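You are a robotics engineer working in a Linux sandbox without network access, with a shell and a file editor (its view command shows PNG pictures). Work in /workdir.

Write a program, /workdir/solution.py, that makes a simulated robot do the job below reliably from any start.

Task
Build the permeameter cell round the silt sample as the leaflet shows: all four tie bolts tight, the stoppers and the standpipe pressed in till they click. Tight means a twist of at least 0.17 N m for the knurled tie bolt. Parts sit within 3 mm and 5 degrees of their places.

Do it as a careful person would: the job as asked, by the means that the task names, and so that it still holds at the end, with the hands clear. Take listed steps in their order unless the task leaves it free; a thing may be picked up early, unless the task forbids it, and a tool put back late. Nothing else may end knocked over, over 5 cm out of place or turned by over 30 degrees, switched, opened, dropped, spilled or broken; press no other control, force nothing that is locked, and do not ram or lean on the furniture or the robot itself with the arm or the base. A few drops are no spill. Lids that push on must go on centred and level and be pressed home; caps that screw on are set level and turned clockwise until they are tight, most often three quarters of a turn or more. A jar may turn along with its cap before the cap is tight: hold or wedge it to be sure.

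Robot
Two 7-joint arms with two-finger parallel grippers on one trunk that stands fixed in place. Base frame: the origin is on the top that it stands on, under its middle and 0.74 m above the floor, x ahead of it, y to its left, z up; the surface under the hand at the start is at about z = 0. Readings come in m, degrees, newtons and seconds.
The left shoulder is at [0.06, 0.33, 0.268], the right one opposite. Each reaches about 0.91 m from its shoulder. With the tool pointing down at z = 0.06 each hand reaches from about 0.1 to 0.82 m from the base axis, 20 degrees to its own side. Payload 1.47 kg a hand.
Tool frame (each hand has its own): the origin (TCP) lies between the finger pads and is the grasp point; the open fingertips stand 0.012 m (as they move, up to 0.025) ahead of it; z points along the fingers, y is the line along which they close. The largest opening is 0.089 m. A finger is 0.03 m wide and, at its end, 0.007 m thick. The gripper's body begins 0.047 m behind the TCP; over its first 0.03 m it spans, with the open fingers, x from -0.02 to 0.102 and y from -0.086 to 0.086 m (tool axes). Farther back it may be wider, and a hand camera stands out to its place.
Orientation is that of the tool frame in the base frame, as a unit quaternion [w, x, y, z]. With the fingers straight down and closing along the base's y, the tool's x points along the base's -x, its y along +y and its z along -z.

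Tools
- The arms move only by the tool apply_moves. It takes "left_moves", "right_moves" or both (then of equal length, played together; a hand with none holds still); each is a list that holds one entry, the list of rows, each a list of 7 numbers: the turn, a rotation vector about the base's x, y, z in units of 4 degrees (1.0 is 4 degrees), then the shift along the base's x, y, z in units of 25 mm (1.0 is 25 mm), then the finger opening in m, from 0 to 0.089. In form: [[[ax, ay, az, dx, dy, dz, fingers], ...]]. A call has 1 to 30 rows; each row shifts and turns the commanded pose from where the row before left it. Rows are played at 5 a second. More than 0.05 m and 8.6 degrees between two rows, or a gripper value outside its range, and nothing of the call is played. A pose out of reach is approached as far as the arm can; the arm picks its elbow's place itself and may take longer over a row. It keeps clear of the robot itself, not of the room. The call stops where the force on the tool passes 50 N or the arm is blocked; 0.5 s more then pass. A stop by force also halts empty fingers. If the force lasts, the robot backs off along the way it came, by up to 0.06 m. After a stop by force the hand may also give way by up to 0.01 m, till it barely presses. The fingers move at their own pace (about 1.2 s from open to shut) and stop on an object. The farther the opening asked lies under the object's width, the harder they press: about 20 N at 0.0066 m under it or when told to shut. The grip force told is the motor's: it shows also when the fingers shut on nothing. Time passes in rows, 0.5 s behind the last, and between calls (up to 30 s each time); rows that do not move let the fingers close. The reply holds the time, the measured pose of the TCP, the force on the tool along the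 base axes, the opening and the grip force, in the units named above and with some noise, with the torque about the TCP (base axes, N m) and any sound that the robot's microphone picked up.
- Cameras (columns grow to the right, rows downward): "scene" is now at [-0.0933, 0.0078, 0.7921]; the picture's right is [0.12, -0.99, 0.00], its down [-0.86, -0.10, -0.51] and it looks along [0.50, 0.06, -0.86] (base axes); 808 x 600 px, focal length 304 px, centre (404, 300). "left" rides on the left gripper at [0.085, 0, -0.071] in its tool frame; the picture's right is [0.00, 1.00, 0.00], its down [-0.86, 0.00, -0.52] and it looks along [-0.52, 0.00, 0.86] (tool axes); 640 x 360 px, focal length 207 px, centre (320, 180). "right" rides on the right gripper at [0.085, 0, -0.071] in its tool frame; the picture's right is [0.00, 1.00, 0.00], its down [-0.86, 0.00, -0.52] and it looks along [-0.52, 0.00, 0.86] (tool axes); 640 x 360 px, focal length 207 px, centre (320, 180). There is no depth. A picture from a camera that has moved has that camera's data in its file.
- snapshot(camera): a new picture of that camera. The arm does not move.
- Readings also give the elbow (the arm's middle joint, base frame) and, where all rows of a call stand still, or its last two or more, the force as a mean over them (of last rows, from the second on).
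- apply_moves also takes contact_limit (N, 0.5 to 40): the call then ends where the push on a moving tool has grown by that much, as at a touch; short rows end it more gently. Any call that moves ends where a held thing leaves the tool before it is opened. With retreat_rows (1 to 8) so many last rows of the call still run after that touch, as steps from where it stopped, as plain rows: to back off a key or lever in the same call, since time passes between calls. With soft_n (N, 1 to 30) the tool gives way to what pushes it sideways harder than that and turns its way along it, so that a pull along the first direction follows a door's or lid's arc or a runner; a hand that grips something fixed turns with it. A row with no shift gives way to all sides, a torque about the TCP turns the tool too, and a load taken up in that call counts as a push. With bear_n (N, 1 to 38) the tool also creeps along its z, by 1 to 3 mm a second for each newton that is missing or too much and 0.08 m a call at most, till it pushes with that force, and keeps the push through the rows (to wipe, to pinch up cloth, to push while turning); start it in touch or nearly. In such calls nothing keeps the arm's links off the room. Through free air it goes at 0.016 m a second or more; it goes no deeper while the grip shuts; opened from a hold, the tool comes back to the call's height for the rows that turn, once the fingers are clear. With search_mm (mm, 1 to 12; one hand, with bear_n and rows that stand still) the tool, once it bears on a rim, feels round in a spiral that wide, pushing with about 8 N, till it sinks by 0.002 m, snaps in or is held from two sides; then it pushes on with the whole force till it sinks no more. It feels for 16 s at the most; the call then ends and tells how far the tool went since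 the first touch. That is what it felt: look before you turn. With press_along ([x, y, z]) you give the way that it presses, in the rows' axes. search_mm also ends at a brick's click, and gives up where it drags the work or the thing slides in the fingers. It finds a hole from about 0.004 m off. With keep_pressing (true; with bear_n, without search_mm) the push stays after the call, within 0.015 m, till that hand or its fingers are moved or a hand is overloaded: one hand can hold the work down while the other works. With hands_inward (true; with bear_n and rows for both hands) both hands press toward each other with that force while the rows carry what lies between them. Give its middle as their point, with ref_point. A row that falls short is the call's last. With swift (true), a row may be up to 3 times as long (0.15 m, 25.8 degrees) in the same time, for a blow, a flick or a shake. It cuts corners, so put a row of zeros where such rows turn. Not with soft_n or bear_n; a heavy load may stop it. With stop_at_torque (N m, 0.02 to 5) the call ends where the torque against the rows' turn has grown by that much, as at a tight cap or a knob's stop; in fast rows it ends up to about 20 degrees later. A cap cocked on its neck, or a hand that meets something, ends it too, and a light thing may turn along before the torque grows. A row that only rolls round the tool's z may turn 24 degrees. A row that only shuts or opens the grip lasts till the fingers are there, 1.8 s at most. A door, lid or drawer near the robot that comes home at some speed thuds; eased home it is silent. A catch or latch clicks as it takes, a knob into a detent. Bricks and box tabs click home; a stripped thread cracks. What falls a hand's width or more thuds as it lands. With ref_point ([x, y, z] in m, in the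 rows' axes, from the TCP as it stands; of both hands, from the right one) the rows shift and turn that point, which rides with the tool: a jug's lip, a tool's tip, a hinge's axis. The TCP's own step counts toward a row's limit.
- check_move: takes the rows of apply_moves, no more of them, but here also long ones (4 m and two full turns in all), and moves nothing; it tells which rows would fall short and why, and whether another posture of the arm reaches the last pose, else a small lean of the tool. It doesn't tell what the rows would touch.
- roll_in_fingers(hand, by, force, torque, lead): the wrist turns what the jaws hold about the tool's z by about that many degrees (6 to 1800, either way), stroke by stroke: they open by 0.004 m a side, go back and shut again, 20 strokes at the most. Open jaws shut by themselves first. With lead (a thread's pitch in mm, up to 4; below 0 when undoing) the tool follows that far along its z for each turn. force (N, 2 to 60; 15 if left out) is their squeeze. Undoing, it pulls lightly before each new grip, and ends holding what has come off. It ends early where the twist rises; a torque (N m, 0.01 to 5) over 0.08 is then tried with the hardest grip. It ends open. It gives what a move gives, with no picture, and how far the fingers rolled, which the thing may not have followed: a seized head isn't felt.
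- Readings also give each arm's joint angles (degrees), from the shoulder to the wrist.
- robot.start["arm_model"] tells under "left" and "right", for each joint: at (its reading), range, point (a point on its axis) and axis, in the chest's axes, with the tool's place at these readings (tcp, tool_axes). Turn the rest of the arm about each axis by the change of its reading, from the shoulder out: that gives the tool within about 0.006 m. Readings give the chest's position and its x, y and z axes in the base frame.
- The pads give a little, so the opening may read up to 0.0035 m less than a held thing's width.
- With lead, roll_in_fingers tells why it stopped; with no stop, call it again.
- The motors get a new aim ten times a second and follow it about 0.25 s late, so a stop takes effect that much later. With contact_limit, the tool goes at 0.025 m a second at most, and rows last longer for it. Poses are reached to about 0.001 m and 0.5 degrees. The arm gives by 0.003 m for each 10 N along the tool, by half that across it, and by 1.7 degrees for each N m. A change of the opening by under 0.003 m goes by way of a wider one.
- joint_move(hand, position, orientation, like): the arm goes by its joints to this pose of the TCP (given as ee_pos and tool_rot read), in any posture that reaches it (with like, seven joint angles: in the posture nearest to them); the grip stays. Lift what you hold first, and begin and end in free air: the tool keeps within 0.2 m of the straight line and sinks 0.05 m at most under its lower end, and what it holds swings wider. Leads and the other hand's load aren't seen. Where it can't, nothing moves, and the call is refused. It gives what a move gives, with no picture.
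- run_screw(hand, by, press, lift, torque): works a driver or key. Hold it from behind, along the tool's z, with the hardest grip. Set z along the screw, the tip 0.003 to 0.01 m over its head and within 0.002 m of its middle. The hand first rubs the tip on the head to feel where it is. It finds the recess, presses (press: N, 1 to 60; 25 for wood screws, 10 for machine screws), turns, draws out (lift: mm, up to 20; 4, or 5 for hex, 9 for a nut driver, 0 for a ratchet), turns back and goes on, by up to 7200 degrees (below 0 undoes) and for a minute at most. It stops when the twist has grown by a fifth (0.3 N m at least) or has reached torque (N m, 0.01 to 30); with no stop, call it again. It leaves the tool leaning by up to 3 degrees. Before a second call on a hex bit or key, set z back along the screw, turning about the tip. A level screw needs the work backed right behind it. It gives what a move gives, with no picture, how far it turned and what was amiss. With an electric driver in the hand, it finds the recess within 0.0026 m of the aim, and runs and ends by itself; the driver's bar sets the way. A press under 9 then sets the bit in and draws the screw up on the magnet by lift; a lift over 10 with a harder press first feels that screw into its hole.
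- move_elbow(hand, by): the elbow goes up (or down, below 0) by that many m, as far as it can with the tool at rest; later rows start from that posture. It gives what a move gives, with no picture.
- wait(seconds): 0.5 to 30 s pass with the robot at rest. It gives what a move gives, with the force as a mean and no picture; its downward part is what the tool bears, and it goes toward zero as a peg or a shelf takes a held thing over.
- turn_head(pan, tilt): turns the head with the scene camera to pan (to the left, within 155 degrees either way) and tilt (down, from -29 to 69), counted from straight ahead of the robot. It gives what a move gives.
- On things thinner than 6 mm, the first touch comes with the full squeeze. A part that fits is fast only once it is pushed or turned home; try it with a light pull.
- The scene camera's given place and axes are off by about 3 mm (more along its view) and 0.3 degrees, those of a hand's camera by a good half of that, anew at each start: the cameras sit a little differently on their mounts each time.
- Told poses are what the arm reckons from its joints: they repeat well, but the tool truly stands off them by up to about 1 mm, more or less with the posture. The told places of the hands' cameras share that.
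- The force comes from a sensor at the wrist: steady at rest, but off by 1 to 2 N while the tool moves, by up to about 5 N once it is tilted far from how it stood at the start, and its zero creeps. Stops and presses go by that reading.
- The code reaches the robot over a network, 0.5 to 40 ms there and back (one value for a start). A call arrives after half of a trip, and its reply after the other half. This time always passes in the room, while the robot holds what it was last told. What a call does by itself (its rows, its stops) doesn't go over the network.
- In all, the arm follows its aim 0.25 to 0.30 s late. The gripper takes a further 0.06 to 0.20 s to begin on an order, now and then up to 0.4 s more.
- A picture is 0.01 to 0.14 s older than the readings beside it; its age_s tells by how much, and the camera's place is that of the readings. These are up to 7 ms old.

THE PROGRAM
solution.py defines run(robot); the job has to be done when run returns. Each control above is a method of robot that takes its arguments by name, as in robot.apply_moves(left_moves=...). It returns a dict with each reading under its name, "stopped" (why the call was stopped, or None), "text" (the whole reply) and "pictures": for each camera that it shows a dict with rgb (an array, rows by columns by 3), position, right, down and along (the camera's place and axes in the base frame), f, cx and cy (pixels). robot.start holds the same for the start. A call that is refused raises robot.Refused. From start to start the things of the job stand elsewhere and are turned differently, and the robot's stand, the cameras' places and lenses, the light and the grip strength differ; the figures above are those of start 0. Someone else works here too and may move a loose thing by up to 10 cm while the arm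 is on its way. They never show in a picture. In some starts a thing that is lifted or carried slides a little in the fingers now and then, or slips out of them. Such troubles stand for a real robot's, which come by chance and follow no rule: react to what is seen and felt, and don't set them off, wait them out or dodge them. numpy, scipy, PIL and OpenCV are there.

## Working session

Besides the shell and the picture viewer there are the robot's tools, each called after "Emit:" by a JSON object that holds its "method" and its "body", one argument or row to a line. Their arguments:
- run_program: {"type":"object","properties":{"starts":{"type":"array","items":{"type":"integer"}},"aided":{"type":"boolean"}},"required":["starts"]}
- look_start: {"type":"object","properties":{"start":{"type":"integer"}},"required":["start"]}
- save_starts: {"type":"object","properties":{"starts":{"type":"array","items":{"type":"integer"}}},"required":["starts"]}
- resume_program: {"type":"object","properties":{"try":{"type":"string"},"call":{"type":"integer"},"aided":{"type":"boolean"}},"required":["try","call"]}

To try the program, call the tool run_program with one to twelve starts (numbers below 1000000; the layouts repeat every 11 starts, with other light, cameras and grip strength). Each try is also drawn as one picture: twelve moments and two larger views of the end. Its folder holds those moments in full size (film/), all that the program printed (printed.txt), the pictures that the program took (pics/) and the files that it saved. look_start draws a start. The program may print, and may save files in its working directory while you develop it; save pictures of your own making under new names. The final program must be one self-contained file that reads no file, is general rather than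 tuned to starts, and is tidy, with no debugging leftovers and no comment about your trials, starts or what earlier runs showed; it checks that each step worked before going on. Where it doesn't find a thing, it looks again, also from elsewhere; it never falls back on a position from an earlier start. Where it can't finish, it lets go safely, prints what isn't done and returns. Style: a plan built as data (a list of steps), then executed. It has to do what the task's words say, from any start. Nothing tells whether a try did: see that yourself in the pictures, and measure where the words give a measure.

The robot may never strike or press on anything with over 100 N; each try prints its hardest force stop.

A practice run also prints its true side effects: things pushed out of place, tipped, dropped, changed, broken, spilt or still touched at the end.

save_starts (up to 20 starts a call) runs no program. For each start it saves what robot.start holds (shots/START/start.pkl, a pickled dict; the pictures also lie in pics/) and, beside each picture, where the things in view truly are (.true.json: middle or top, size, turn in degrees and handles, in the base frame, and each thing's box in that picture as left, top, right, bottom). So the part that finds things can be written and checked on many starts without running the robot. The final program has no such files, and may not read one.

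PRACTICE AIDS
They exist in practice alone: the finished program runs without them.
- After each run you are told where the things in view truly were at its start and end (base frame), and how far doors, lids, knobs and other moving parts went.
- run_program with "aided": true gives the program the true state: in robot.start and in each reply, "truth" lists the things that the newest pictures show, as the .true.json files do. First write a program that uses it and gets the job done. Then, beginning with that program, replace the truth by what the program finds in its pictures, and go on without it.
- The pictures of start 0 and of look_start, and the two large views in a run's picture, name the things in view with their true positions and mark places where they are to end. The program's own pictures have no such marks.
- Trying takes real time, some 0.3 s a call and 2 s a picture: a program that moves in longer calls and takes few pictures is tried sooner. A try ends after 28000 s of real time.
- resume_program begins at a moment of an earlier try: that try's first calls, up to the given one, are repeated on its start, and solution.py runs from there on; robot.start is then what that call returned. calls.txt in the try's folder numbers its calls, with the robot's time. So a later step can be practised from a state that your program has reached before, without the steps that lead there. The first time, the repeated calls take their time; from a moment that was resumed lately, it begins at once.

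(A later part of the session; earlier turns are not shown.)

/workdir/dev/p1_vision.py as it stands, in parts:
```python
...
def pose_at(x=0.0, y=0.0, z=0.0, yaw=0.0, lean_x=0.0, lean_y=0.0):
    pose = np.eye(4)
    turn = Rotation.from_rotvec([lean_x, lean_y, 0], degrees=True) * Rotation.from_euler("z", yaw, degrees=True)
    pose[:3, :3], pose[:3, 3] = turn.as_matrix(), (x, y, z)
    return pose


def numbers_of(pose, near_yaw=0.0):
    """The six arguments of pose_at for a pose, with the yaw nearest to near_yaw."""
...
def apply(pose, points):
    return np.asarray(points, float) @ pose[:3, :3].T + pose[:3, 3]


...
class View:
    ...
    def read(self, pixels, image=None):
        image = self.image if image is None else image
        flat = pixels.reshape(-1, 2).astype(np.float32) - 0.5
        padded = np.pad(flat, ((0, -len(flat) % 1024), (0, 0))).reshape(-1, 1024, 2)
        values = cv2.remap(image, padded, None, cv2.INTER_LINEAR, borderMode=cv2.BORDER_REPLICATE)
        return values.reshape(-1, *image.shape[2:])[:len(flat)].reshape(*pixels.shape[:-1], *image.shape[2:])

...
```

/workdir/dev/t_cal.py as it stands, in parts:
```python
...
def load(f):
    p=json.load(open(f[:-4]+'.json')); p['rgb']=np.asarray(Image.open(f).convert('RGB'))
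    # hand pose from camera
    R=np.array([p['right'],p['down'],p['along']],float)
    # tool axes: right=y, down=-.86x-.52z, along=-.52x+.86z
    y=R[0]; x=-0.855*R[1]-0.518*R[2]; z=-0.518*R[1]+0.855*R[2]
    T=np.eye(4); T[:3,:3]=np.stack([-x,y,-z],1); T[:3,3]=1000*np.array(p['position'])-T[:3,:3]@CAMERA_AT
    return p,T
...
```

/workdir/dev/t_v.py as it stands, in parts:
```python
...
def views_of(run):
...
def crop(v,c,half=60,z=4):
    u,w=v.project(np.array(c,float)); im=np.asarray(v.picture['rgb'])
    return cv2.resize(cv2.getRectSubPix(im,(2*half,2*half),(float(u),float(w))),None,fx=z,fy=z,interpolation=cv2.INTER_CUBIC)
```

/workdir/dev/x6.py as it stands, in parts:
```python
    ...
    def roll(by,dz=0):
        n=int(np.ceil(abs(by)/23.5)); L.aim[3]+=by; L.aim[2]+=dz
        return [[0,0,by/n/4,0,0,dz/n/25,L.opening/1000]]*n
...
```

```bash
cd /workdir/dev; cat > t_ik.py <<'E'
import pickle,sys,glob,numpy as np
from scipy.spatial.transform import Rotation as Ro
np.set_printoptions(precision=0,suppress=True,linewidth=200)
def chain(M,q):
    T=np.eye(4); A=[];P=[]
    for a,p,q0,qq in zip(M['axis'],M['point'],M['at'],q):
        a=np.array(a);p=np.array(p); A.append(T[:3,:3]@a); P.append(T[:3,:3]@p+T[:3,3])
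        S=np.eye(4); S[:3,:3]=Ro.from_rotvec(a/np.linalg.norm(a)*np.radians(qq-q0)).as_matrix(); S[:3,3]=p-S[:3,:3]@p; T=T@S
    tcp=T[:3,:3]@M['tcp']+T[:3,3]; A=np.array(A);P=np.array(P)
    return np.vstack([A.T,np.cross(A,tcp-P).T])
def sim(M,q,rows,W=np.ones(7),sub=2):
    q=np.array(q,float); out=[q.copy()]
    for r in rows:
        tw=np.r_[np.radians(4*np.array(r[:3])),0.025*np.array(r[3:6])]
        if not tw.any(): continue
        for _ in range(sub):
            f=lambda q: np.degrees(W*(np.linalg.pinv(chain(M,q)*W)@tw/sub))
            q+=f(q+f(q)/2)
        out.append(q.copy())
    return np.array(out)
if __name__=='__main__':
    D=pickle.load(open(f'../runs/{sys.argv[1]}/log.pkl','rb')); last=D['start']; k=0
    for n,name,kw,r in D['log']:
        if name=='snapshot': continue
        if name=='apply_moves':
            h='left' if 'left_moves' in kw else 'right'; rows=kw[h+'_moves'][0]
            if len(rows)>=14 and not r['stopped'] and n>int(sys.argv[2]) and k<26:
                q0=np.array(last[h+'_joint angles']); Q=sim(D['start']['arm_model'][h],q0,rows,sub=1); k+=1
                print(n,h[0],q0,'->',np.array(r[h+'_joint angles']),'pred',Q[-1],'min j1 %d'%Q[:,0].min())
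        last=r
E
python3 t_ik.py 025_start1006 215
```

```text
218 l [-18.  12.  -4. 133.   2.  35. -16.] -> [  7.  -2.  21. 126.   1.  56.  50.] pred [  7.  -2.  22. 126.   1.  56.  51.] min j1 -18
226 l [  7.  -4.  21. 123.   2.  61.  50.] -> [   7.  -32.  -33.  144.   -6.   68. -108.] pred [   8.  -32.  -33.  144.   -6.   69. -108.] min j1 6
234 l [   8.  -31.  -34.  148.   -6.   63. -109.] -> [  3.  -5.  22. 109.  -4.  66.  34.] pred [  3.  -5.  23. 109.  -5.  66.  35.] min j1 2
243 l [ 24.   8.  -0. 114.  -0.  58.  24.] -> [  11.    8.   14.  114.   -3.   58. -146.] pred [  14.    8.   11.  114.   -2.   58. -146.] min j1 13
244 l [  11.    8.   14.  114.   -3.   58. -146.] -> [   8.    9.   17.  114.   -3.   58. -147.] pred [  11.    8.   14.  114.   -3.   58. -148.] min j1 10
245 l [   8.    9.   17.  114.   -3.   58. -147.] -> [  12.    8.   13.  114.   -2.   58. -148.] pred [   8.    9.   17.  114.   -3.   58. -148.] min j1 7
246 l [  12.    8.   13.  114.   -2.   58. -148.] -> [   8.    8.   16.  114.   -3.   58. -147.] pred [  11.    8.   13.  114.   -2.   58. -148.] min j1 11
247 l [   8.    8.   16.  114.   -3.   58. -147.] -> [  11.    8.   13.  114.   -2.   57. -148.] pred [   8.    9.   16.  114.   -3.   57. -148.] min j1 8
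251 l [  11.    7.   13.  112.   -2.   62. -149.] -> [-23. -27. -14. 144.   6.  63. -98.] pred [-25. -27. -13. 144.   7.  63. -99.] min j1 -24
259 l [ -24.  -25.  -14.  148.    7.   58. -100.] -> [-32. -38.  41. 128.  22.  71.   7.] pred [-33. -38.  41. 128.  23.  71.   7.] min j1 -32
270 l [ 17. -12.   1. 136.   0.  55.  18.] -> [  30.  -12.  -11.  136.   -3.   56. -145.] pred [  33.  -12.  -14.  136.   -4.   56. -144.] min j1 4
271 l [  30.  -12.  -11.  136.   -3.   56. -145.] -> [  31.  -12.  -12.  136.   -3.   56. -148.] pred [  30.  -12.  -11.  136.   -3.   56. -148.] min j1 2
272 l [  31.  -12.  -12.  136.   -3.   56. -148.] -> [  31.  -12.  -12.  136.   -3.   55. -148.] pred [  31.  -12.  -12.  136.   -3.   55. -148.] min j1 2
273 l [  31.  -12.  -12.  136.   -3.   55. -148.] -> [  32.  -12.  -13.  136.   -3.   55. -147.] pred [  31.  -12.  -12.  136.   -3.   55. -148.] min j1 3
274 l [  32.  -12.  -13.  136.   -3.   55. -147.] -> [  32.  -12.  -14.  136.   -3.   55. -148.] pred [  32.  -12.  -13.  136.   -3.   55. -148.] min j1 3
278 l [  32.  -14.  -13.  134.   -3.   60. -148.] -> [   5.  -35.  -23.  148.   -1.   67. -104.] pred [   4.  -35.  -22.  148.   -1.   67. -104.] min j1 4
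285 l [   5.  -33.  -24.  152.   -1.   62. -104.] -> [ -8. -15.  23. 118.   0.  65.  29.] pred [-10. -16.  24. 118.   0.  65.  29.] min j1 -9
294 l [ 13.  -1.   1. 124.   0.  56.  14.] -> [  12.   -0.    2.  125.    0.   56. -147.] pred [  14.   -0.    1.  124.    0.   56. -148.] min j1 12
295 l [  12.   -0.    2.  125.    0.   56. -147.] -> [  10.   -0.    4.  125.   -0.   55. -147.] pred [  12.   -0.    2.  125.   -0.   56. -148.] min j1 10
296 l [  10.   -0.    4.  125.   -0.   55. -147.] -> [   9.   -0.    5.  125.   -0.   55. -148.] pred [  10.   -0.    4.  125.   -0.   55. -148.] min j1 9
297 l [   9.   -0.    5.  125.   -0.   55. -148.] -> [   8.   -0.    6.  125.   -0.   56. -148.] pred [   9.   -0.    5.  125.   -0.   55. -148.] min j1 8
298 l [   8.   -0.    6.  125.   -0.   56. -148.] -> [   8.   -0.    6.  125.   -0.   55. -148.] pred [   8.   -0.    6.  125.   -0.   55. -148.] min j1 7
302 l [   8.   -2.    6.  122.    0.   60. -148.] -> [  -8.  -35.   -3.  150.   11.   67. -104.] pred [  -9.  -35.   -2.  150.   12.   67. -105.] min j1 -8
309 l [  -8.  -34.   -2.  154.   12.   62. -106.] -> [-31. -27.  52. 118.  17.  69.  22.] pred [-32. -28.  53. 118.  18.  69.  22.] min j1 -32
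318 l [ 27.  -2.   2. 126.   0.  56.  28.] -> [  25.   -1.    4.  126.   -0.   56. -147.] pred [  29.   -1.   -0.  125.   -0.   56. -147.] min j1 25
319 l [  25.   -1.    4.  126.   -0.   56. -147.] -> [  22.   -1.    7.  126.   -0.   56. -148.] pred [  25.   -1.    4.  126.   -0.   56. -148.] min j1 21
```

```bash
cd /workdir/dev; cat > t_ik2.py <<'E'
import pickle,sys,glob,numpy as np
from scipy.spatial.transform import Rotation as Ro
np.set_printoptions(precision=0,suppress=True,linewidth=200)
def rod(a,t):
    K=np.array([[0,-a[2],a[1]],[a[2],0,-a[0]],[-a[1],a[0],0]]); return np.eye(3)+np.sin(t)*K+(1-np.cos(t))*K@K
class K:
    def __init__(s,M):
        s.a=np.array(M['axis']); s.a/=np.linalg.norm(s.a,axis=1)[:,None]; s.p=np.array(M['point'])+[0,0,.268]; s.q=np.array(M['at']); s.t=np.array(M['tcp'])+[0,0,.268]; s.R=np.array(M['tool_axes']).T; s.sg=s.a[0][2].round()
    def fk(s,q):
        R=np.eye(3);t=np.zeros(3);A=[];P=[]
        for a,p,d in zip(s.a,s.p,np.radians(q-s.q)):
            A.append(R@a);P.append(R@p+t); S=rod(a,d); t=R@(p-S@p)+t; R=R@S
        tcp=R@s.t+t;A=np.array(A);P=np.array(P); s.elbow=P[3]
        return tcp,R@s.R,np.vstack([A.T,np.cross(A,tcp-P).T])
    def to(s,q,p,R,like=None,n=4):
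        q=np.array(q,float)
        for _ in range(n):
            t,Rr,J=s.fk(q); e=np.r_[Ro.from_matrix(R@Rr.T).as_rotvec(),p-t]; Ji=np.linalg.pinv(J); d=np.degrees(Ji@e)
            if like is not None: d+=0.5*(np.eye(7)-Ji@J)@(like-q)
            q+=d*min(1,20/max(abs(d).max(),1e-9))
        return q
    def rows(s,q,rows):
        out=[q]
        for r in rows:
            tw=np.r_[np.radians(4*np.array(r[:3])),0.025*np.array(r[3:6])]
            if not tw.any(): continue
            f=lambda q: np.degrees(np.linalg.pinv(s.fk(q)[2])@tw)
            q=q+f(q+f(q)/2); out.append(q)
        return np.array(out)
def pose(r,h): return np.array(r[h+'_ee_pos']),Ro.from_quat(np.roll(r[h+'_tool_rot'],-1)).as_matrix()
def leap(k,q,p,R,least):
    b=np.degrees(np.arctan2(p[1]-k.p[0][1],p[0]-k.p[0][0]))*k.sg; J=max(b,least)
    t=(np.degrees(np.arctan2(-R[1,0],-R[0,0])))*k.sg
    like=np.array([J,0,b-J,115,0,65,b-t]); return k.to(like,p,R,like,40),like
if __name__=='__main__':
  least=float(sys.argv[1]); trig=float(sys.argv[2])
  for run in sys.argv[3:]:
    D=pickle.load(open(f'../runs/{run}/log.pkl','rb')); last=D['start']; ks={h:K(last['arm_model'][h]) for h in ('left','right')}
    Q={h:np.array(last[h+'_joint angles']) for h in ks}; lo={h:[] for h in ks}; J={h:[] for h in ks}; nl=0; E=[]
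    for n,name,kw,r in D['log']:
        if name=='snapshot' or name=='turn_head': continue
        h=kw.get('hand') or ('left' if 'left_moves' in kw else 'right'); k=ks[h]; p,R=pose(r,h); p0,R0=pose(last,h); q=Q[h]
        if name=='joint_move':
            if least<0: print(n,h,np.array(r[h+'_joint angles']),k.to(np.array(r[h+'_joint angles']),p,R,np.array(kw['like']),40))
            q=leap(k,q,p,R,least)[0]; path=np.array([q])
        elif name=='apply_moves' and np.linalg.norm((p-p0)[:2])>0.13 and r[h+'_gripper_force']<3:
            q=leap(k,q,np.r_[p[:2],max(p[2],.26)],R,least)[0]; path=[q]; nl+=1
            for z in np.linspace(max(p[2],.26),p[2],6): q=k.to(q,np.r_[p[:2],z],R,n=2); path.append(q)
            path=np.array(path)
        else:
            if q[0]<trig and name=='apply_moves' and len(kw[h+'_moves'][0])>14 and last[h+'_gripper_force']<3: q=leap(k,q,p0,R0,least)[0]; nl+=1
            path=k.rows(q,kw[h+'_moves'][0]) if name=='apply_moves' and not r['stopped'] else np.array([q]); q=k.to(path[-1],p,R,n=3)
        Q[h]=q; lo[h].append((round(path[:,0].min()),n)); J[h].append(path); last=r; k.fk(q); E.append([*1000*k.elbow*[1,-k.sg,1]])
    print(run,'L',int(run.split('start')[1])%11,'leaps',nl,'elbow min',np.min(E,0),'max',np.max(E,0))
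    for h in ks: A=np.vstack(J[h]); print('    ',h[0],sorted(lo[h])[:5],A.min(0),A.max(0))
E
python3 t_ik2.py -1 0 025_start1006 | head -12; time python3 t_ik2.py 40 20 025_start1006 025_start1005 025_start1001 023_start64 023_start63 023_start65
```

```text
11 left [-21.  -5.  -2. 106.  -0.  79. -22.] [-23.  -5.  -0. 106.   0.  79. -23.]
50 right [50. 30.  0. 72. -0. 77. 50.] [ 36.  32.  20.  72. -11.  78.  56.]
240 left [ 24.   4.  -0. 107.  -0.  70.  24.] [ 24.   4.   0. 107.  -0.  70.  24.]
267 left [ 18. -16.   1. 128.   0.  69.  18.] [ 19. -17.   0. 128.  -0.  69.  19.]
291 left [ 13.  -5.   1. 117.   0.  68.  14.] [ 14.  -5.  -0. 117.  -0.  68.  14.]
315 left [ 27.  -6.   2. 118.   0.  68.  29.] [ 29.  -6.   0. 118.  -0.  68.  29.]
025_start1006 L 5 leaps 27 elbow min [-83.  89. 412.] max [246. 510. 566.]
     l [(-45, 259), (-45, 261), (-45, 262), (-45, 263), (-45, 264)] [ -45.  -55.  -63.  103.  -36.   27. -425.] [ 64.  28.  61. 156.  42.  93. 358.]
     r [(10, 117), (10, 119), (10, 120), (10, 123), (10, 124)] [ 10. -22. -40.  60. -20.  27.  22.] [ 79.  53.  32. 149.  33.  84. 503.]
025_start1006 L 5 leaps 26 elbow min [-80.  80. 395.] max [246. 579. 565.]
     l [(-20, 259), (-20, 261), (-20, 265), (-20, 266), (-19, 262)] [ -20.  -69. -109.  103.  -60.   40. -426.] [136.  31.  40. 154.  31.  98. 375.]
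     r [(10, 131), (10, 133), (10, 134), (10, 135), (10, 136)] [ 10. -22. -47.  60. -20.  27.  23.] [ 83.  55.  32. 149.  39.  86. 499.]
025_start1005 L 4 leaps 29 elbow min [-63. 175. 452.] max [247. 430. 566.]
     l [(-9, 280), (-9, 281), (-9, 283), (-8, 276), (-8, 278)] [  -9.  -37.  -56.   81.  -27.   29. -387.] [ 93.  36.  56. 151.  32.  87. 512.]
     r [(-11, 148), (-8, 134), (-8, 135), (-7, 130), (-7, 132)] [-11. -37. -96.  96. -12.  25. -52.] [127.  45.  27. 165.  49.  80. 441.]
025_start1001 L 0 leaps 32 elbow min [-69.  89. 441.] max [257. 451. 566.]
     l [(-27, 313), (-8, 309), (-8, 310), (-8, 312), (-6, 306)] [ -27.  -37.  -42.   56.  -33.   30. -516.] [ 84.  46.  75. 151.  29.  90. 508.]
     r [(-9, 215), (-9, 216), (-9, 218), (-8, 212), (-8, 214)] [  -9.  -39.  -79.   89.  -38.   25. -152.] [109.  51.  28. 165.  59.  97. 446.]
023_start64 L 9 leaps 29 elbow min [-59. 100. 416.] max [253. 565. 566.]
     l [(-7, 288), (-7, 289), (-7, 291), (-6, 287), (-6, 292)] [  -7.  -62. -136.   87.  -61.   30. -508.] [174.  51.  53. 154.  52.  88. 153.]
     r [(-9, 172), (-9, 173), (-9, 175), (-8, 169), (-8, 171)] [  -9.  -46.  -90.   97.  -36.   25. -146.] [122.  48.  34. 165.  52.  89. 486.]
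023_start63 L 8 leaps 34 elbow min [-49. 126. 404.] max [280. 575. 566.]
     l [(-3, 281), (-3, 282), (-3, 284), (-3, 285), (-2, 278)] [  -3.  -67. -115.   70.  -54.   31. -519.] [182.  43.  53. 153.  44.  93. 150.]
     r [(14, 110), (14, 111), (14, 113), (15, 108), (15, 109)] [  14.  -59. -118.   97.  -67.   35. -403.] [149.  31.  10. 159.  26.  89. 119.]
023_start65 L 10 leaps 36 elbow min [-76. 121. 383.] max [228. 575. 566.]
     l [(-28, 355), (-28, 356), (-25, 350), (-25, 352), (-25, 353)] [ -28.  -72.  -62.   95.  -47.   27. -311.] [ 87.  24.  60. 156.  27.  95. 507.]
     r [(-7, 196), (-7, 197), (-7, 199), (-5, 195), (-5, 200)] [ -7. -37. -76.  81. -18.  25. -62.] [ 97.  48.  40. 164.  51.  80. 484.]
real	0m13.213s
user	0m12.727s
sys	0m0.486s
```

```bash
cd /workdir/dev; sed -i 's/np.arctan2(-R\[1,0\],-R\[0,0\])/np.arctan2(R[1,0],R[0,0])/' t_ik2.py; for L in 30 45; do echo least $L; python3 t_ik2.py $L 20 025_start1006 025_start1005 025_start1001 023_start64 023_start63 023_start65; done
```

```text
least 30
025_start1006 L 5 leaps 27 elbow min [-75. 109. 426.] max [255. 401. 566.]
     l [(2, 259), (2, 261), (2, 262), (2, 263), (2, 264)] [   2.  -41.  -52.  103.  -17.   27. -151.] [ 56.  32.  27. 158.  32.  87. 148.]
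     r [(27, 87), (27, 88), (28, 27), (28, 29), (28, 84)] [ 27. -20. -24.  61. -11.  27. -71.] [ 69.  49.  17. 149.  20.  82. 137.]
025_start1005 L 4 leaps 27 elbow min [-33. 199. 494.] max [247. 404. 566.]
     l [(13, 332), (13, 334), (13, 335), (13, 336), (13, 337)] [  13.  -31.  -22.   81.  -21.   29. -164.] [ 65.  30.  33. 152.  14.  84. 153.]
     r [(12, 148), (21, 83), (21, 85), (22, 80), (22, 81)] [  12.  -38.  -38.   97.  -18.   25. -106.] [ 60.  31.   8. 165.  19.  80. 123.]
025_start1001 L 0 leaps 33 elbow min [-35. 171. 450.] max [264. 419. 566.]
     l [(15, 378), (18, 406), (23, 352), (23, 353), (23, 354)] [  15.  -30.  -48.   56.  -34.   30. -150.] [ 82.  45.  52. 151.  30.  90. 506.]
     r [(14, 61), (19, 139), (19, 143), (19, 145), (19, 146)] [  14.  -39.  -79.   89.  -38.   25. -152.] [109.  31.   9. 165.  23.  97. 116.]
023_start64 L 9 leaps 27 elbow min [-52. 211. 491.] max [249. 407. 566.]
     l [(11, 341), (11, 342), (11, 344), (12, 36), (12, 336)] [  11.  -35.  -40.   87.  -18.   29. -153.] [ 71.  28.  31. 155.  17.  83. 153.]
     r [(17, 67), (20, 122), (20, 123), (21, 120), (21, 121)] [  17.  -46.  -55.   98.  -36.   26. -146.] [ 77.  33.  10. 165.  25.  89. 125.]
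023_start63 L 8 leaps 30 elbow min [-67. 183. 474.] max [254. 400. 566.]
     l [(10, 305), (10, 307), (10, 308), (10, 309), (10, 311)] [  10.  -40.  -44.   70.  -26.   27. -163.] [ 77.  38.  42. 156.  22.  87. 486.]
     r [(16, 53), (19, 110), (19, 111), (19, 113), (19, 152)] [  16.  -39.  -44.   97.  -17.   26. -117.] [ 68.  34.   9. 164.  28.  80. 119.]
023_start65 L 10 leaps 33 elbow min [-88. 181. 489.] max [238. 410. 566.]
     l [(0, 409), (0, 410), (2, 355), (2, 356), (2, 403)] [   0.  -44.  -55.   95.  -18.   27. -149.] [ 65.  26.  47. 158.  23.  88. 173.]
     r [(19, 69), (21, 154), (21, 156), (24, 123), (24, 124)] [ 19. -36. -30.  81. -11.  25. -96.] [ 66.  33.  16. 164.  19.  80. 131.]
least 45
025_start1006 L 5 leaps 26 elbow min [-85.  96. 418.] max [245. 431. 565.]
     l [(8, 261), (8, 263), (8, 265), (8, 266), (9, 259)] [   8.  -44.  -68.  103.  -22.   27. -151.] [ 72.  37.  17. 157.  41.  88. 151.]
     r [(38, 86), (38, 87), (38, 88), (38, 90), (38, 91)] [ 38. -20. -37.  61. -11.  27. -77.] [ 76.  51.  17. 149.  28.  83. 133.]
025_start1005 L 4 leaps 26 elbow min [-26. 189. 487.] max [248. 424. 566.]
     l [(17, 2), (21, 391), (23, 403), (24, 269), (24, 400)] [  17.  -31.  -37.   81.  -19.   30. -164.] [ 75.  32.  33. 152.  24.  84. 153.]
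     r [(24, 148), (24, 150), (30, 82), (30, 83), (30, 85)] [  24.  -40.  -55.   97.  -20.   25. -112.] [ 80.  34.  -6. 164.  28.  80. 124.]
025_start1001 L 0 leaps 29 elbow min [-35. 156. 451.] max [262. 424. 566.]
     l [(18, 431), (21, 379), (21, 380), (21, 381), (21, 382)] [  18.  -31.  -53.   56.  -26.   30. -160.] [ 82.  46.  43. 151.  30.  90. 491.]
     r [(23, 143), (23, 145), (23, 146), (23, 147), (23, 149)] [  23.  -41.  -79.   89.  -38.   26. -152.] [109.  34.  -5. 165.  34.  97. 114.]
023_start64 L 9 leaps 25 elbow min [-41. 201. 486.] max [250. 423. 566.]
     l [(19, 2), (23, 341), (23, 342), (23, 344), (24, 36)] [  19.  -35.  -40.   87.  -17.   29. -153.] [ 78.  31.  31. 155.  27.  84. 153.]
     r [(27, 67), (27, 69), (29, 122), (29, 123), (29, 125)] [  27.  -46.  -60.   98.  -36.   26. -146.] [ 88.  34.  -2. 165.  29.  89. 126.]
023_start63 L 8 leaps 28 elbow min [-68. 168. 478.] max [257. 429. 566.]
     l [(16, 387), (18, 34), (18, 375), (18, 384), (18, 385)] [  16.  -43.  -70.   70.  -23.   27. -163.] [ 81.  36.  34. 155.  26.  87. 483.]
     r [(25, 53), (25, 55), (26, 110), (26, 111), (26, 113)] [  25.  -42.  -70.   97.  -24.   27. -122.] [ 98.  36.  -6. 164.  31.  80. 119.]
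023_start65 L 10 leaps 29 elbow min [-90. 158. 488.] max [235. 473. 566.]
     l [(10, 355), (10, 356), (11, 350), (11, 352), (11, 353)] [  10.  -47. -116.   95.  -28.   27. -151.] [108.  30.  35. 158.  32.  88. 175.]
     r [(31, 69), (31, 71), (33, 154), (33, 156), (34, 123)] [  31.  -37.  -44.   81.  -17.   25. -102.] [ 82.  33.  12. 164.  24.  80. 129.]
```

```bash
cd /workdir/dev; cat > t_ik3.py <<'E'
exec(open('p1_vision.py').read())
from t_ik2 import *
D=pickle.load(open('../runs/028_start2000/log.pkl','rb')); k=K(D['start']['arm_model']['right'])
def tool(n): P=pose_at(*n); return P[:3,3]/1000,P[:3,:3]*[-1,1,-1]
for lean in (62,-30):
 for spot in ((585,-410),(585,-250),(585,-70),(430,-410),(430,-250),(430,-80)):
  print('lean',lean,spot)
  for t in (-90,-60,-30,0,30,60,90):
    res=[]
    for src in ((430,-180,60,240),(520,-330,60,150),(400,-300,60,180)):
        a=np.array([*src,0,0.]); q=leap(k,np.zeros(7),*tool(a),45)[0]
        b=numbers_of(pose_at(*spot,50,180+t)@pose_at(lean_y=lean),180+t); Q=[];E=[]
        for n in np.linspace(a,b,30): q=k.to(q,*tool(n),n=2); Q.append(q); k.fk(q); E.append(1000*k.elbow)
        Q=np.array(Q);E=np.array(E); res.append([Q[:,0].min(),Q[:,0].max(),abs(Q[:,4]).max(),Q[:,5].min(),abs(Q[:,6]).max(),E[:,2].min(),E[:,1].max(),E[:,1].min()])
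    r=np.array(res); w=apply(pose_at(*b),(0,0,250))
    print('   %4d j1 %4d..%4d j5 %4d j6min %4d j7 %4d elbow z %4d y %4d..%4d  wrist out %d'%(t,r[:,0].min(),r[:,1].max(),r[:,2].max(),r[:,3].min(),r[:,4].max(),r[:,5].min(),r[:,7].min(),r[:,6].max(),np.hypot(w[0]-60,w[1]+330)))
E
python3 t_ik3.py
```

```text
lean 62 (585, -410)
    -90 j1   36..  66 j5   29 j6min   30 j7  124 elbow z  340 y -348.. -88  wrist out 543
    -60 j1   36..  77 j5   79 j6min    5 j7  149 elbow z  327 y -348.. -60  wrist out 429
    -30 j1   27..  64 j5  143 j6min  -47 j7  178 elbow z  401 y -348..-149  wrist out 335
      0 j1  -65..  44 j5  162 j6min  -70 j7  157 elbow z  369 y -564..-278  wrist out 314
     30 j1   -8..  54 j5  121 j6min    8 j7  153 elbow z  489 y -369..-278  wrist out 384
     60 j1  -19..  48 j5   89 j6min   22 j7  148 elbow z  459 y -410..-278  wrist out 495
     90 j1  -26..  45 j5   64 j6min   29 j7  148 elbow z  405 y -447..-278  wrist out 605
lean 62 (585, -250)
    -90 j1   36..  70 j5   23 j6min   30 j7  125 elbow z  338 y -348.. -75  wrist out 605
    -60 j1   36..  89 j5   55 j6min   22 j7  137 elbow z  344 y -348.. -46  wrist out 495
    -30 j1   36..  93 j5  109 j6min  -19 j7  161 elbow z  292 y -348.. -35  wrist out 384
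      0 j1   -4..  68 j5   38 j6min  -69 j7   47 elbow z  390 y -348..-114  wrist out 314
     30 j1   10..  55 j5  142 j6min    2 j7  161 elbow z  506 y -348..-234  wrist out 335
     60 j1   -3..  50 j5  104 j6min   20 j7  150 elbow z  488 y -348..-278  wrist out 429
     90 j1  -11..  47 j5   74 j6min   29 j7  147 elbow z  446 y -378..-278  wrist out 543
lean 62 (585, -70)
    -90 j1   36..  69 j5   17 j6min   30 j7  122 elbow z  203 y -348.. -82  wrist out 711
    -60 j1   36..  86 j5   37 j6min   28 j7  126 elbow z  333 y -348.. -46  wrist out 612
    -30 j1   36.. 102 j5   74 j6min    5 j7  140 elbow z  318 y -348.. -37  wrist out 498
      0 j1   36..  98 j5   66 j6min  -41 j7   96 elbow z  301 y -348.. -34  wrist out 400
     30 j1  -25..  65 j5  170 j6min  -61 j7  164 elbow z  345 y -409..-162  wrist out 365
     60 j1   14..  52 j5  123 j6min   17 j7  153 elbow z  488 y -348..-219  wrist out 420
     90 j1    2..  49 j5   87 j6min   29 j7  142 elbow z  455 y -348..-256  wrist out 526
lean 62 (430, -410)
    -90 j1   36..  87 j5   53 j6min   30 j7  151 elbow z  409 y -348.. -74  wrist out 395
    -60 j1   31.. 101 j5   95 j6min    0 j7  165 elbow z  363 y -348.. -48  wrist out 282
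    -30 j1   17..  75 j5  145 j6min  -61 j7  176 elbow z  349 y -354.. -72  wrist out 181
      0 j1  -59..  44 j5  203 j6min  -82 j7  185 elbow z  414 y -540..-278  wrist out 169
     30 j1   -2..  68 j5  116 j6min  -16 j7  164 elbow z  350 y -588..-278  wrist out 261
     60 j1  -13..  68 j5   79 j6min   18 j7  163 elbow z  400 y -586..-278  wrist out 375
     90 j1  -21..  48 j5   59 j6min   29 j7  167 elbow z  466 y -417..-278  wrist out 476
lean 62 (430, -250)
    -90 j1   36..  92 j5   34 j6min   30 j7  148 elbow z  421 y -348.. -77  wrist out 476
    -60 j1   36.. 113 j5   66 j6min   21 j7  157 elbow z  422 y -348.. -81  wrist out 375
    -30 j1   28.. 125 j5  105 j6min  -15 j7  166 elbow z  350 y -350.. -69  wrist out 261
      0 j1    9..  45 j5  157 j6min  -92 j7  177 elbow z  431 y -355..-232  wrist out 169
     30 j1   19.. 114 j5  148 j6min  -63 j7  172 elbow z  372 y -566..-278  wrist out 181
     60 j1    7..  82 j5  100 j6min   -1 j7  163 elbow z  366 y -610..-278  wrist out 282
     90 j1   -2..  52 j5   74 j6min   29 j7  163 elbow z  502 y -351..-278  wrist out 395
lean 62 (430, -80)
    -90 j1   36..  86 j5   24 j6min   30 j7  143 elbow z  373 y -348.. -56  wrist out 598
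    -60 j1   36.. 106 j5   47 j6min   26 j7  147 elbow z  412 y -348.. -71  wrist out 511
    -30 j1   36.. 128 j5   79 j6min    4 j7  154 elbow z  382 y -348.. -89  wrist out 402
      0 j1   25.. 114 j5  123 j6min  -36 j7  167 elbow z  396 y -350.. -72  wrist out 291
     30 j1   17.. 175 j5  187 j6min  -86 j7  178 elbow z  399 y -368..-232  wrist out 226
     60 j1   25..  97 j5  137 j6min   12 j7  166 elbow z  517 y -353..-177  wrist out 266
     90 j1   14..  56 j5   95 j6min   28 j7  156 elbow z  514 y -348..-237  wrist out 371
lean -30 (585, -410)
    -90 j1    8..  44 j5   55 j6min   30 j7   40 elbow z  464 y -348..-278  wrist out 563
    -60 j1    5..  44 j5   44 j6min   30 j7   40 elbow z  431 y -348..-278  wrist out 616
    -30 j1    5..  44 j5   31 j6min   30 j7   40 elbow z  406 y -348..-274  wrist out 649
      0 j1   10..  44 j5   18 j6min   30 j7   41 elbow z  403 y -348..-264  wrist out 654
     30 j1   16..  44 j5   17 j6min   30 j7   43 elbow z  424 y -348..-255  wrist out 633
     60 j1   23..  44 j5   17 j6min   30 j7   56 elbow z  459 y -348..-250  wrist out 588
     90 j1   27..  44 j5   24 j6min   30 j7   71 elbow z  491 y -348..-254  wrist out 526
lean -30 (585, -250)
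    -90 j1   23..  44 j5   59 j6min   29 j7   49 elbow z  488 y -348..-260  wrist out 526
    -60 j1   19..  45 j5   47 j6min   30 j7   40 elbow z  456 y -348..-257  wrist out 588
    -30 j1   18..  45 j5   34 j6min   30 j7   40 elbow z  425 y -348..-248  wrist out 633
      0 j1   21..  45 j5   21 j6min   30 j7   40 elbow z  407 y -348..-235  wrist out 654
     30 j1   26..  45 j5   17 j6min   30 j7   40 elbow z  415 y -348..-219  wrist out 649
     60 j1   33..  45 j5   17 j6min   30 j7   43 elbow z  444 y -348..-206  wrist out 616
     90 j1   36..  46 j5   19 j6min   30 j7   59 elbow z  478 y -348..-209  wrist out 563
lean -30 (585, -70)
    -90 j1   36..  47 j5   62 j6min   29 j7   65 elbow z  480 y -348..-210  wrist out 542
    -60 j1   31..  47 j5   50 j6min   30 j7   49 elbow z  447 y -348..-209  wrist out 606
    -30 j1   28..  47 j5   38 j6min   30 j7   40 elbow z  402 y -348..-207  wrist out 663
      0 j1   28..  47 j5   26 j6min   30 j7   40 elbow z  349 y -348..-195  wrist out 700
     30 j1   31..  47 j5   17 j6min   30 j7   40 elbow z  319 y -348..-177  wrist out 710
     60 j1   36..  49 j5   17 j6min   30 j7   40 elbow z  364 y -348..-156  wrist out 693
     90 j1   36..  50 j5   17 j6min   30 j7   51 elbow z  418 y -348..-151  wrist out 651
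lean -30 (430, -410)
    -90 j1   17..  44 j5   49 j6min   29 j7   40 elbow z  533 y -349..-278  wrist out 422
    -60 j1   16..  44 j5   37 j6min   30 j7   40 elbow z  515 y -348..-278  wrist out 471
    -30 j1   18..  44 j5   25 j6min   30 j7   40 elbow z  504 y -348..-278  wrist out 499
      0 j1   23..  44 j5   17 j6min   30 j7   40 elbow z  506 y -348..-276  wrist out 501
     30 j1   29..  44 j5   17 j6min   30 j7   40 elbow z  519 y -348..-270  wrist out 478
     60 j1   35..  44 j5   21 j6min   30 j7   43 elbow z  534 y -348..-278  wrist out 433
     90 j1   36..  44 j5   45 j6min   30 j7   51 elbow z  534 y -348..-278  wrist out 372
lean -30 (430, -250)
    -90 j1   33..  45 j5   56 j6min   29 j7   44 elbow z  534 y -348..-278  wrist out 372
    -60 j1   31..  45 j5   43 j6min   30 j7   40 elbow z  534 y -348..-277  wrist out 433
    -30 j1   32..  45 j5   30 j6min   30 j7   40 elbow z  520 y -348..-258  wrist out 478
      0 j1   35..  45 j5   17 j6min   30 j7   40 elbow z  512 y -348..-243  wrist out 501
     30 j1   36..  46 j5   17 j6min   30 j7   40 elbow z  515 y -348..-234  wrist out 499
     60 j1   36..  48 j5   17 j6min   30 j7   40 elbow z  527 y -348..-238  wrist out 471
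     90 j1   36..  52 j5   29 j6min   30 j7   42 elbow z  534 y -348..-256  wrist out 422
lean -30 (430, -80)
    -90 j1   36..  53 j5   69 j6min   28 j7   58 elbow z  534 y -348..-254  wrist out 390
    -60 j1   36..  50 j5   52 j6min   30 j7   44 elbow z  527 y -348..-237  wrist out 455
    -30 j1   36..  49 j5   38 j6min   30 j7   40 elbow z  506 y -348..-216  wrist out 513
      0 j1   36..  49 j5   25 j6min   30 j7   40 elbow z  488 y -348..-197  wrist out 554
     30 j1   36..  51 j5   17 j6min   30 j7   40 elbow z  480 y -348..-182  wrist out 571
     60 j1   36..  54 j5   17 j6min   30 j7   40 elbow z  487 y -348..-176  wrist out 561
     90 j1   36..  58 j5   17 j6min   30 j7   40 elbow z  505 y -348..-185  wrist out 526
```

```bash
cd /workdir/runs; grep -E "calibrated left" 028_start70/trace.txt 028_start71/trace.txt| cut -c1-200; sed -n 376,440p 028_start70/trace.txt | grep -E "contact_limit|pinned" | cut -c1-150;  sed -n 278,390p 028_start71/trace.txt | grep -E -A1 "contact_limit|pinned" | cut -c1-150
```

```text
028_start70/trace.txt:   # calibrated left [-0.25  0.82 -1.44  0.01  0.02 -0.  ] [403.91 -75.3    0.   -94.82   0.     0.  ]
028_start71/trace.txt:   # calibrated left [ 0.2   0.33 -0.86  0.02  0.01 -0.  ] [474.15 167.94   0.   101.79   0.     0.  ]
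   # pinned rubber gasket [(np.float32(0.78), array([ 465.3 , -103.81,   17.95]), 36), (np.float32(0.78), array([ 465.04, -103.81,   17.97]), 34), (np
267 t522 r apply 5 {'contact_limit': 4} [449.9, -116.7, 58.1, 127.4, -0.0, 0.3] F [-1.0, -0.1, 1.2] Tz 0.0 w 24.5 g 0.2 stopped in row 4 (right hand):
   # pinned rubber gasket [(np.float32(0.79), array([ 465.25, -103.81,   18.02]), 35), (np.float32(0.78), array([ 465.26, -103.82,   18.01]), 35), (np
282 t547 r apply 8 {'contact_limit': 4} [470.6, -125.2, 46.1, 194.9, -0.1, -0.0] F [-0.9, -0.4, 1.0] Tz 0.01 w 24.5 g 0.1 stopped in row 7 (right hand
   # pinned rubber gasket [(np.float32(0.79), array([ 465.11, -103.8 ,   17.39]), 35), (np.float32(0.77), array([ 464.71, -103.73,   17.35]), 34), (np
297 t576 r apply 5 {'contact_limit': 4} [447.8, -114.3, 58.2, 120.3, -0.1, 0.1] F [-0.7, 0.0, 0.7] Tz 0.01 w 24.5 g 0.1 stopped in row 5 (right hand):
   # pinned rubber gasket [(np.float32(0.77), array([ 465.12, -103.74,   17.77]), 35), (np.float32(0.77), array([ 465.12, -103.74,   17.79]), 35), (np
311 t600 r apply 8 {'contact_limit': 4} [467.6, -126.1, 46.2, 187.7, -0.0, 0.3] F [-0.6, -0.4, 1.1] Tz 0.02 w 24.5 g 0.0 stopped in row 7 (right hand)
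   # pinned rubber gasket [(np.float32(0.87), array([483.04,  86.14,  18.54]), 37), (np.float32(0.73), array([482.8 ,  88.49,  15.88]), 31), (np.float
   # levelled [np.float32(0.36460695), np.float32(0.48079324)] 12 [485.58  81.92  30.8 ] 15.273685545162715
--
195 t361 r apply 5 {'contact_limit': 4} [462.8, 81.8, 50.9, 89.9, 0.2, -0.1] F [0.5, 0.4, 0.0] Tz 0.01 w 24.8 g 0.0 
196 t362 r apply 1  [462.7, 81.8, 50.9, 89.9, 0.2, -0.1] F [0.4, 0.3, -0.1] Tz 0.0 w 6.1 g 1.0 
--
   # pinned rubber gasket [(np.float32(0.87), array([488.79,  90.95,  20.75]), 44), (np.float32(0.85), array([488.8 ,  91.42,  20.17]), 42), (np.float
   # levelled [np.float32(0.43228865), np.float32(0.8749879)] 12 [489.13  89.25  22.56] 43.665065698047265
--
209 t388 r apply 5 {'contact_limit': 4} [471.3, 101.5, 57.7, 60.3, -0.0, 0.3] F [0.1, -0.1, 0.9] Tz 0.01 w 25.3 g 0.3 stopped in row 5 (right hand): t
210 t388 r apply 1  [471.7, 101.6, 57.7, 60.3, -0.0, 0.3] F [0.3, 0.4, 0.4] Tz 0.0 w 25.3 g 0.8 
--
   # pinned rubber gasket [(np.float32(0.9), array([490.43,  81.19,  15.48]), 30), (np.float32(0.83), array([490.53,  82.54,  14.1 ]), 25), (np.float3
   # levelled [np.float32(0.48198068), np.float32(0.9003801)] 12 [490.68  79.96  17.64] 30.019303324673096
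--
225 t413 r apply 8 {'contact_limit': 4} [513.2, 78.8, 45.3, 262.5, 0.0, -0.0] F [0.7, 0.3, 0.5] Tz -0.01 w 24.3 g 0.1 stopped in row 7 (right hand): t
226 t414 r apply 1  [513.1, 78.7, 45.3, 262.3, -0.1, -0.1] F [0.6, 0.2, 0.3] Tz -0.01 w 24.3 g 0.2 
--
   # pinned rubber gasket [(np.float32(0.89), array([490.41,  81.2 ,  15.6 ]), 30), (np.float32(0.88), array([490.42,  81.16,  15.65]), 30), (np.float
   # levelled [np.float32(0.49131727), np.float32(0.88833636)] 12 [490.64  79.99  17.77] 29.69325220701536
--
238 t442 r apply 7 {'contact_limit': 4} [468.7, 75.6, 45.6, 105.0, 0.2, 0.0] F [0.1, -0.2, 0.6] Tz 0.0 w 24.3 g 0.7 stopped in row 6 (right hand): the
239 t443 r apply 1  [468.7, 75.6, 45.6, 105.0, 0.2, 0.0] F [0.2, -0.1, 0.2] Tz 0.0 w 24.3 g 0.6 
--
   # pinned rubber gasket [(np.float32(0.88), array([490.46,  81.17,  15.59]), 30), (np.float32(0.87), array([490.19,  81.75,  15.04]), 27), (np.float
   # levelled [np.float32(0.49989402), np.float32(0.8844576)] 12 [490.71  79.95  17.75] 29.89281604829507
--
250 t462 r apply 8 {'contact_limit': 4} [513.4, 78.4, 45.1, 262.5, 0.2, 0.1] F [0.5, -0.3, 0.4] Tz 0.0 w 24.3 g 0.0 stopped in row 7 (right hand): the
251 t463 r apply 1  [513.2, 78.0, 44.7, 262.5, 0.2, 0.1] F [0.5, -0.3, -0.3] Tz 0.0 w 24.3 g 0.0 
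--
   # pinned rubber gasket [(np.float32(0.89), array([490.49,  81.19,  15.62]), 30), (np.float32(0.87), array([490.21,  81.83,  15.04]), 26), (np.float
   # levelled [np.float32(0.4906374), np.float32(0.88865757)] 12 [490.73  79.97  17.78] 29.92471075033067
--
262 t488 r apply 8 {'contact_limit': 4} [496.3, 62.0, 35.4, 194.8, -0.0, 0.1] F [0.2, -0.3, 1.0] Tz -0.01 w 24.3 g 0.3 stopped in row 8 (right hand): 
263 t488 r apply 1  [496.3, 61.9, 35.5, 194.8, 0.1, 0.0] F [0.6, -0.1, 0.3] Tz 0.0 w 24.3 g 0.1 
--
   # pinned rubber gasket [(np.float32(0.89), array([490.55,  81.16,  15.48]), 30), (np.float32(0.87), array([490.37,  81.58,  15.06]), 28), (np.float
   # levelled [np.float32(0.48813868), np.float32(0.88649416)] 12 [490.8   79.94  17.65] 29.876832806923336
--
276 t515 r apply 7 {'contact_limit': 4} [469.4, 74.9, 45.2, 105.0, 0.0, -0.2] F [0.3, 0.5, 0.6] Tz 0.0 w 24.3 g 0.2 stopped in row 6 (right hand): the
277 t516 r apply 1  [468.4, 74.8, 45.3, 105.0, 0.0, -0.2] F [0.3, 0.3, -0.1] Tz 0.0 w 24.3 g 0.1 
```

```bash
cd /workdir/dev; cat > t_tmp.py <<'E'
exec(open('t_v.py').read())
out=[]
for run,c,lo in (('028_start70',(465,-104,18),270),('028_start71',(490,81,15),230)):
    view,ns,base=views_of(run); ns=[n for n in ns if n>lo][:3]; print(run,ns,numbers_of(base))
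    out.append(np.hstack([crop(view(n),c,70,3) for n in ns]))
cv2.imwrite('/tmp/a.png',np.vstack(out)[...,::-1])
E
python3 t_tmp.py
```

```text
028_start70 [272, 274, 276] [403.91 -75.3    0.   -94.82   0.     0.  ]
028_start71 [232, 234, 243] [474.15 167.94   0.   101.79   0.     0.  ]
```

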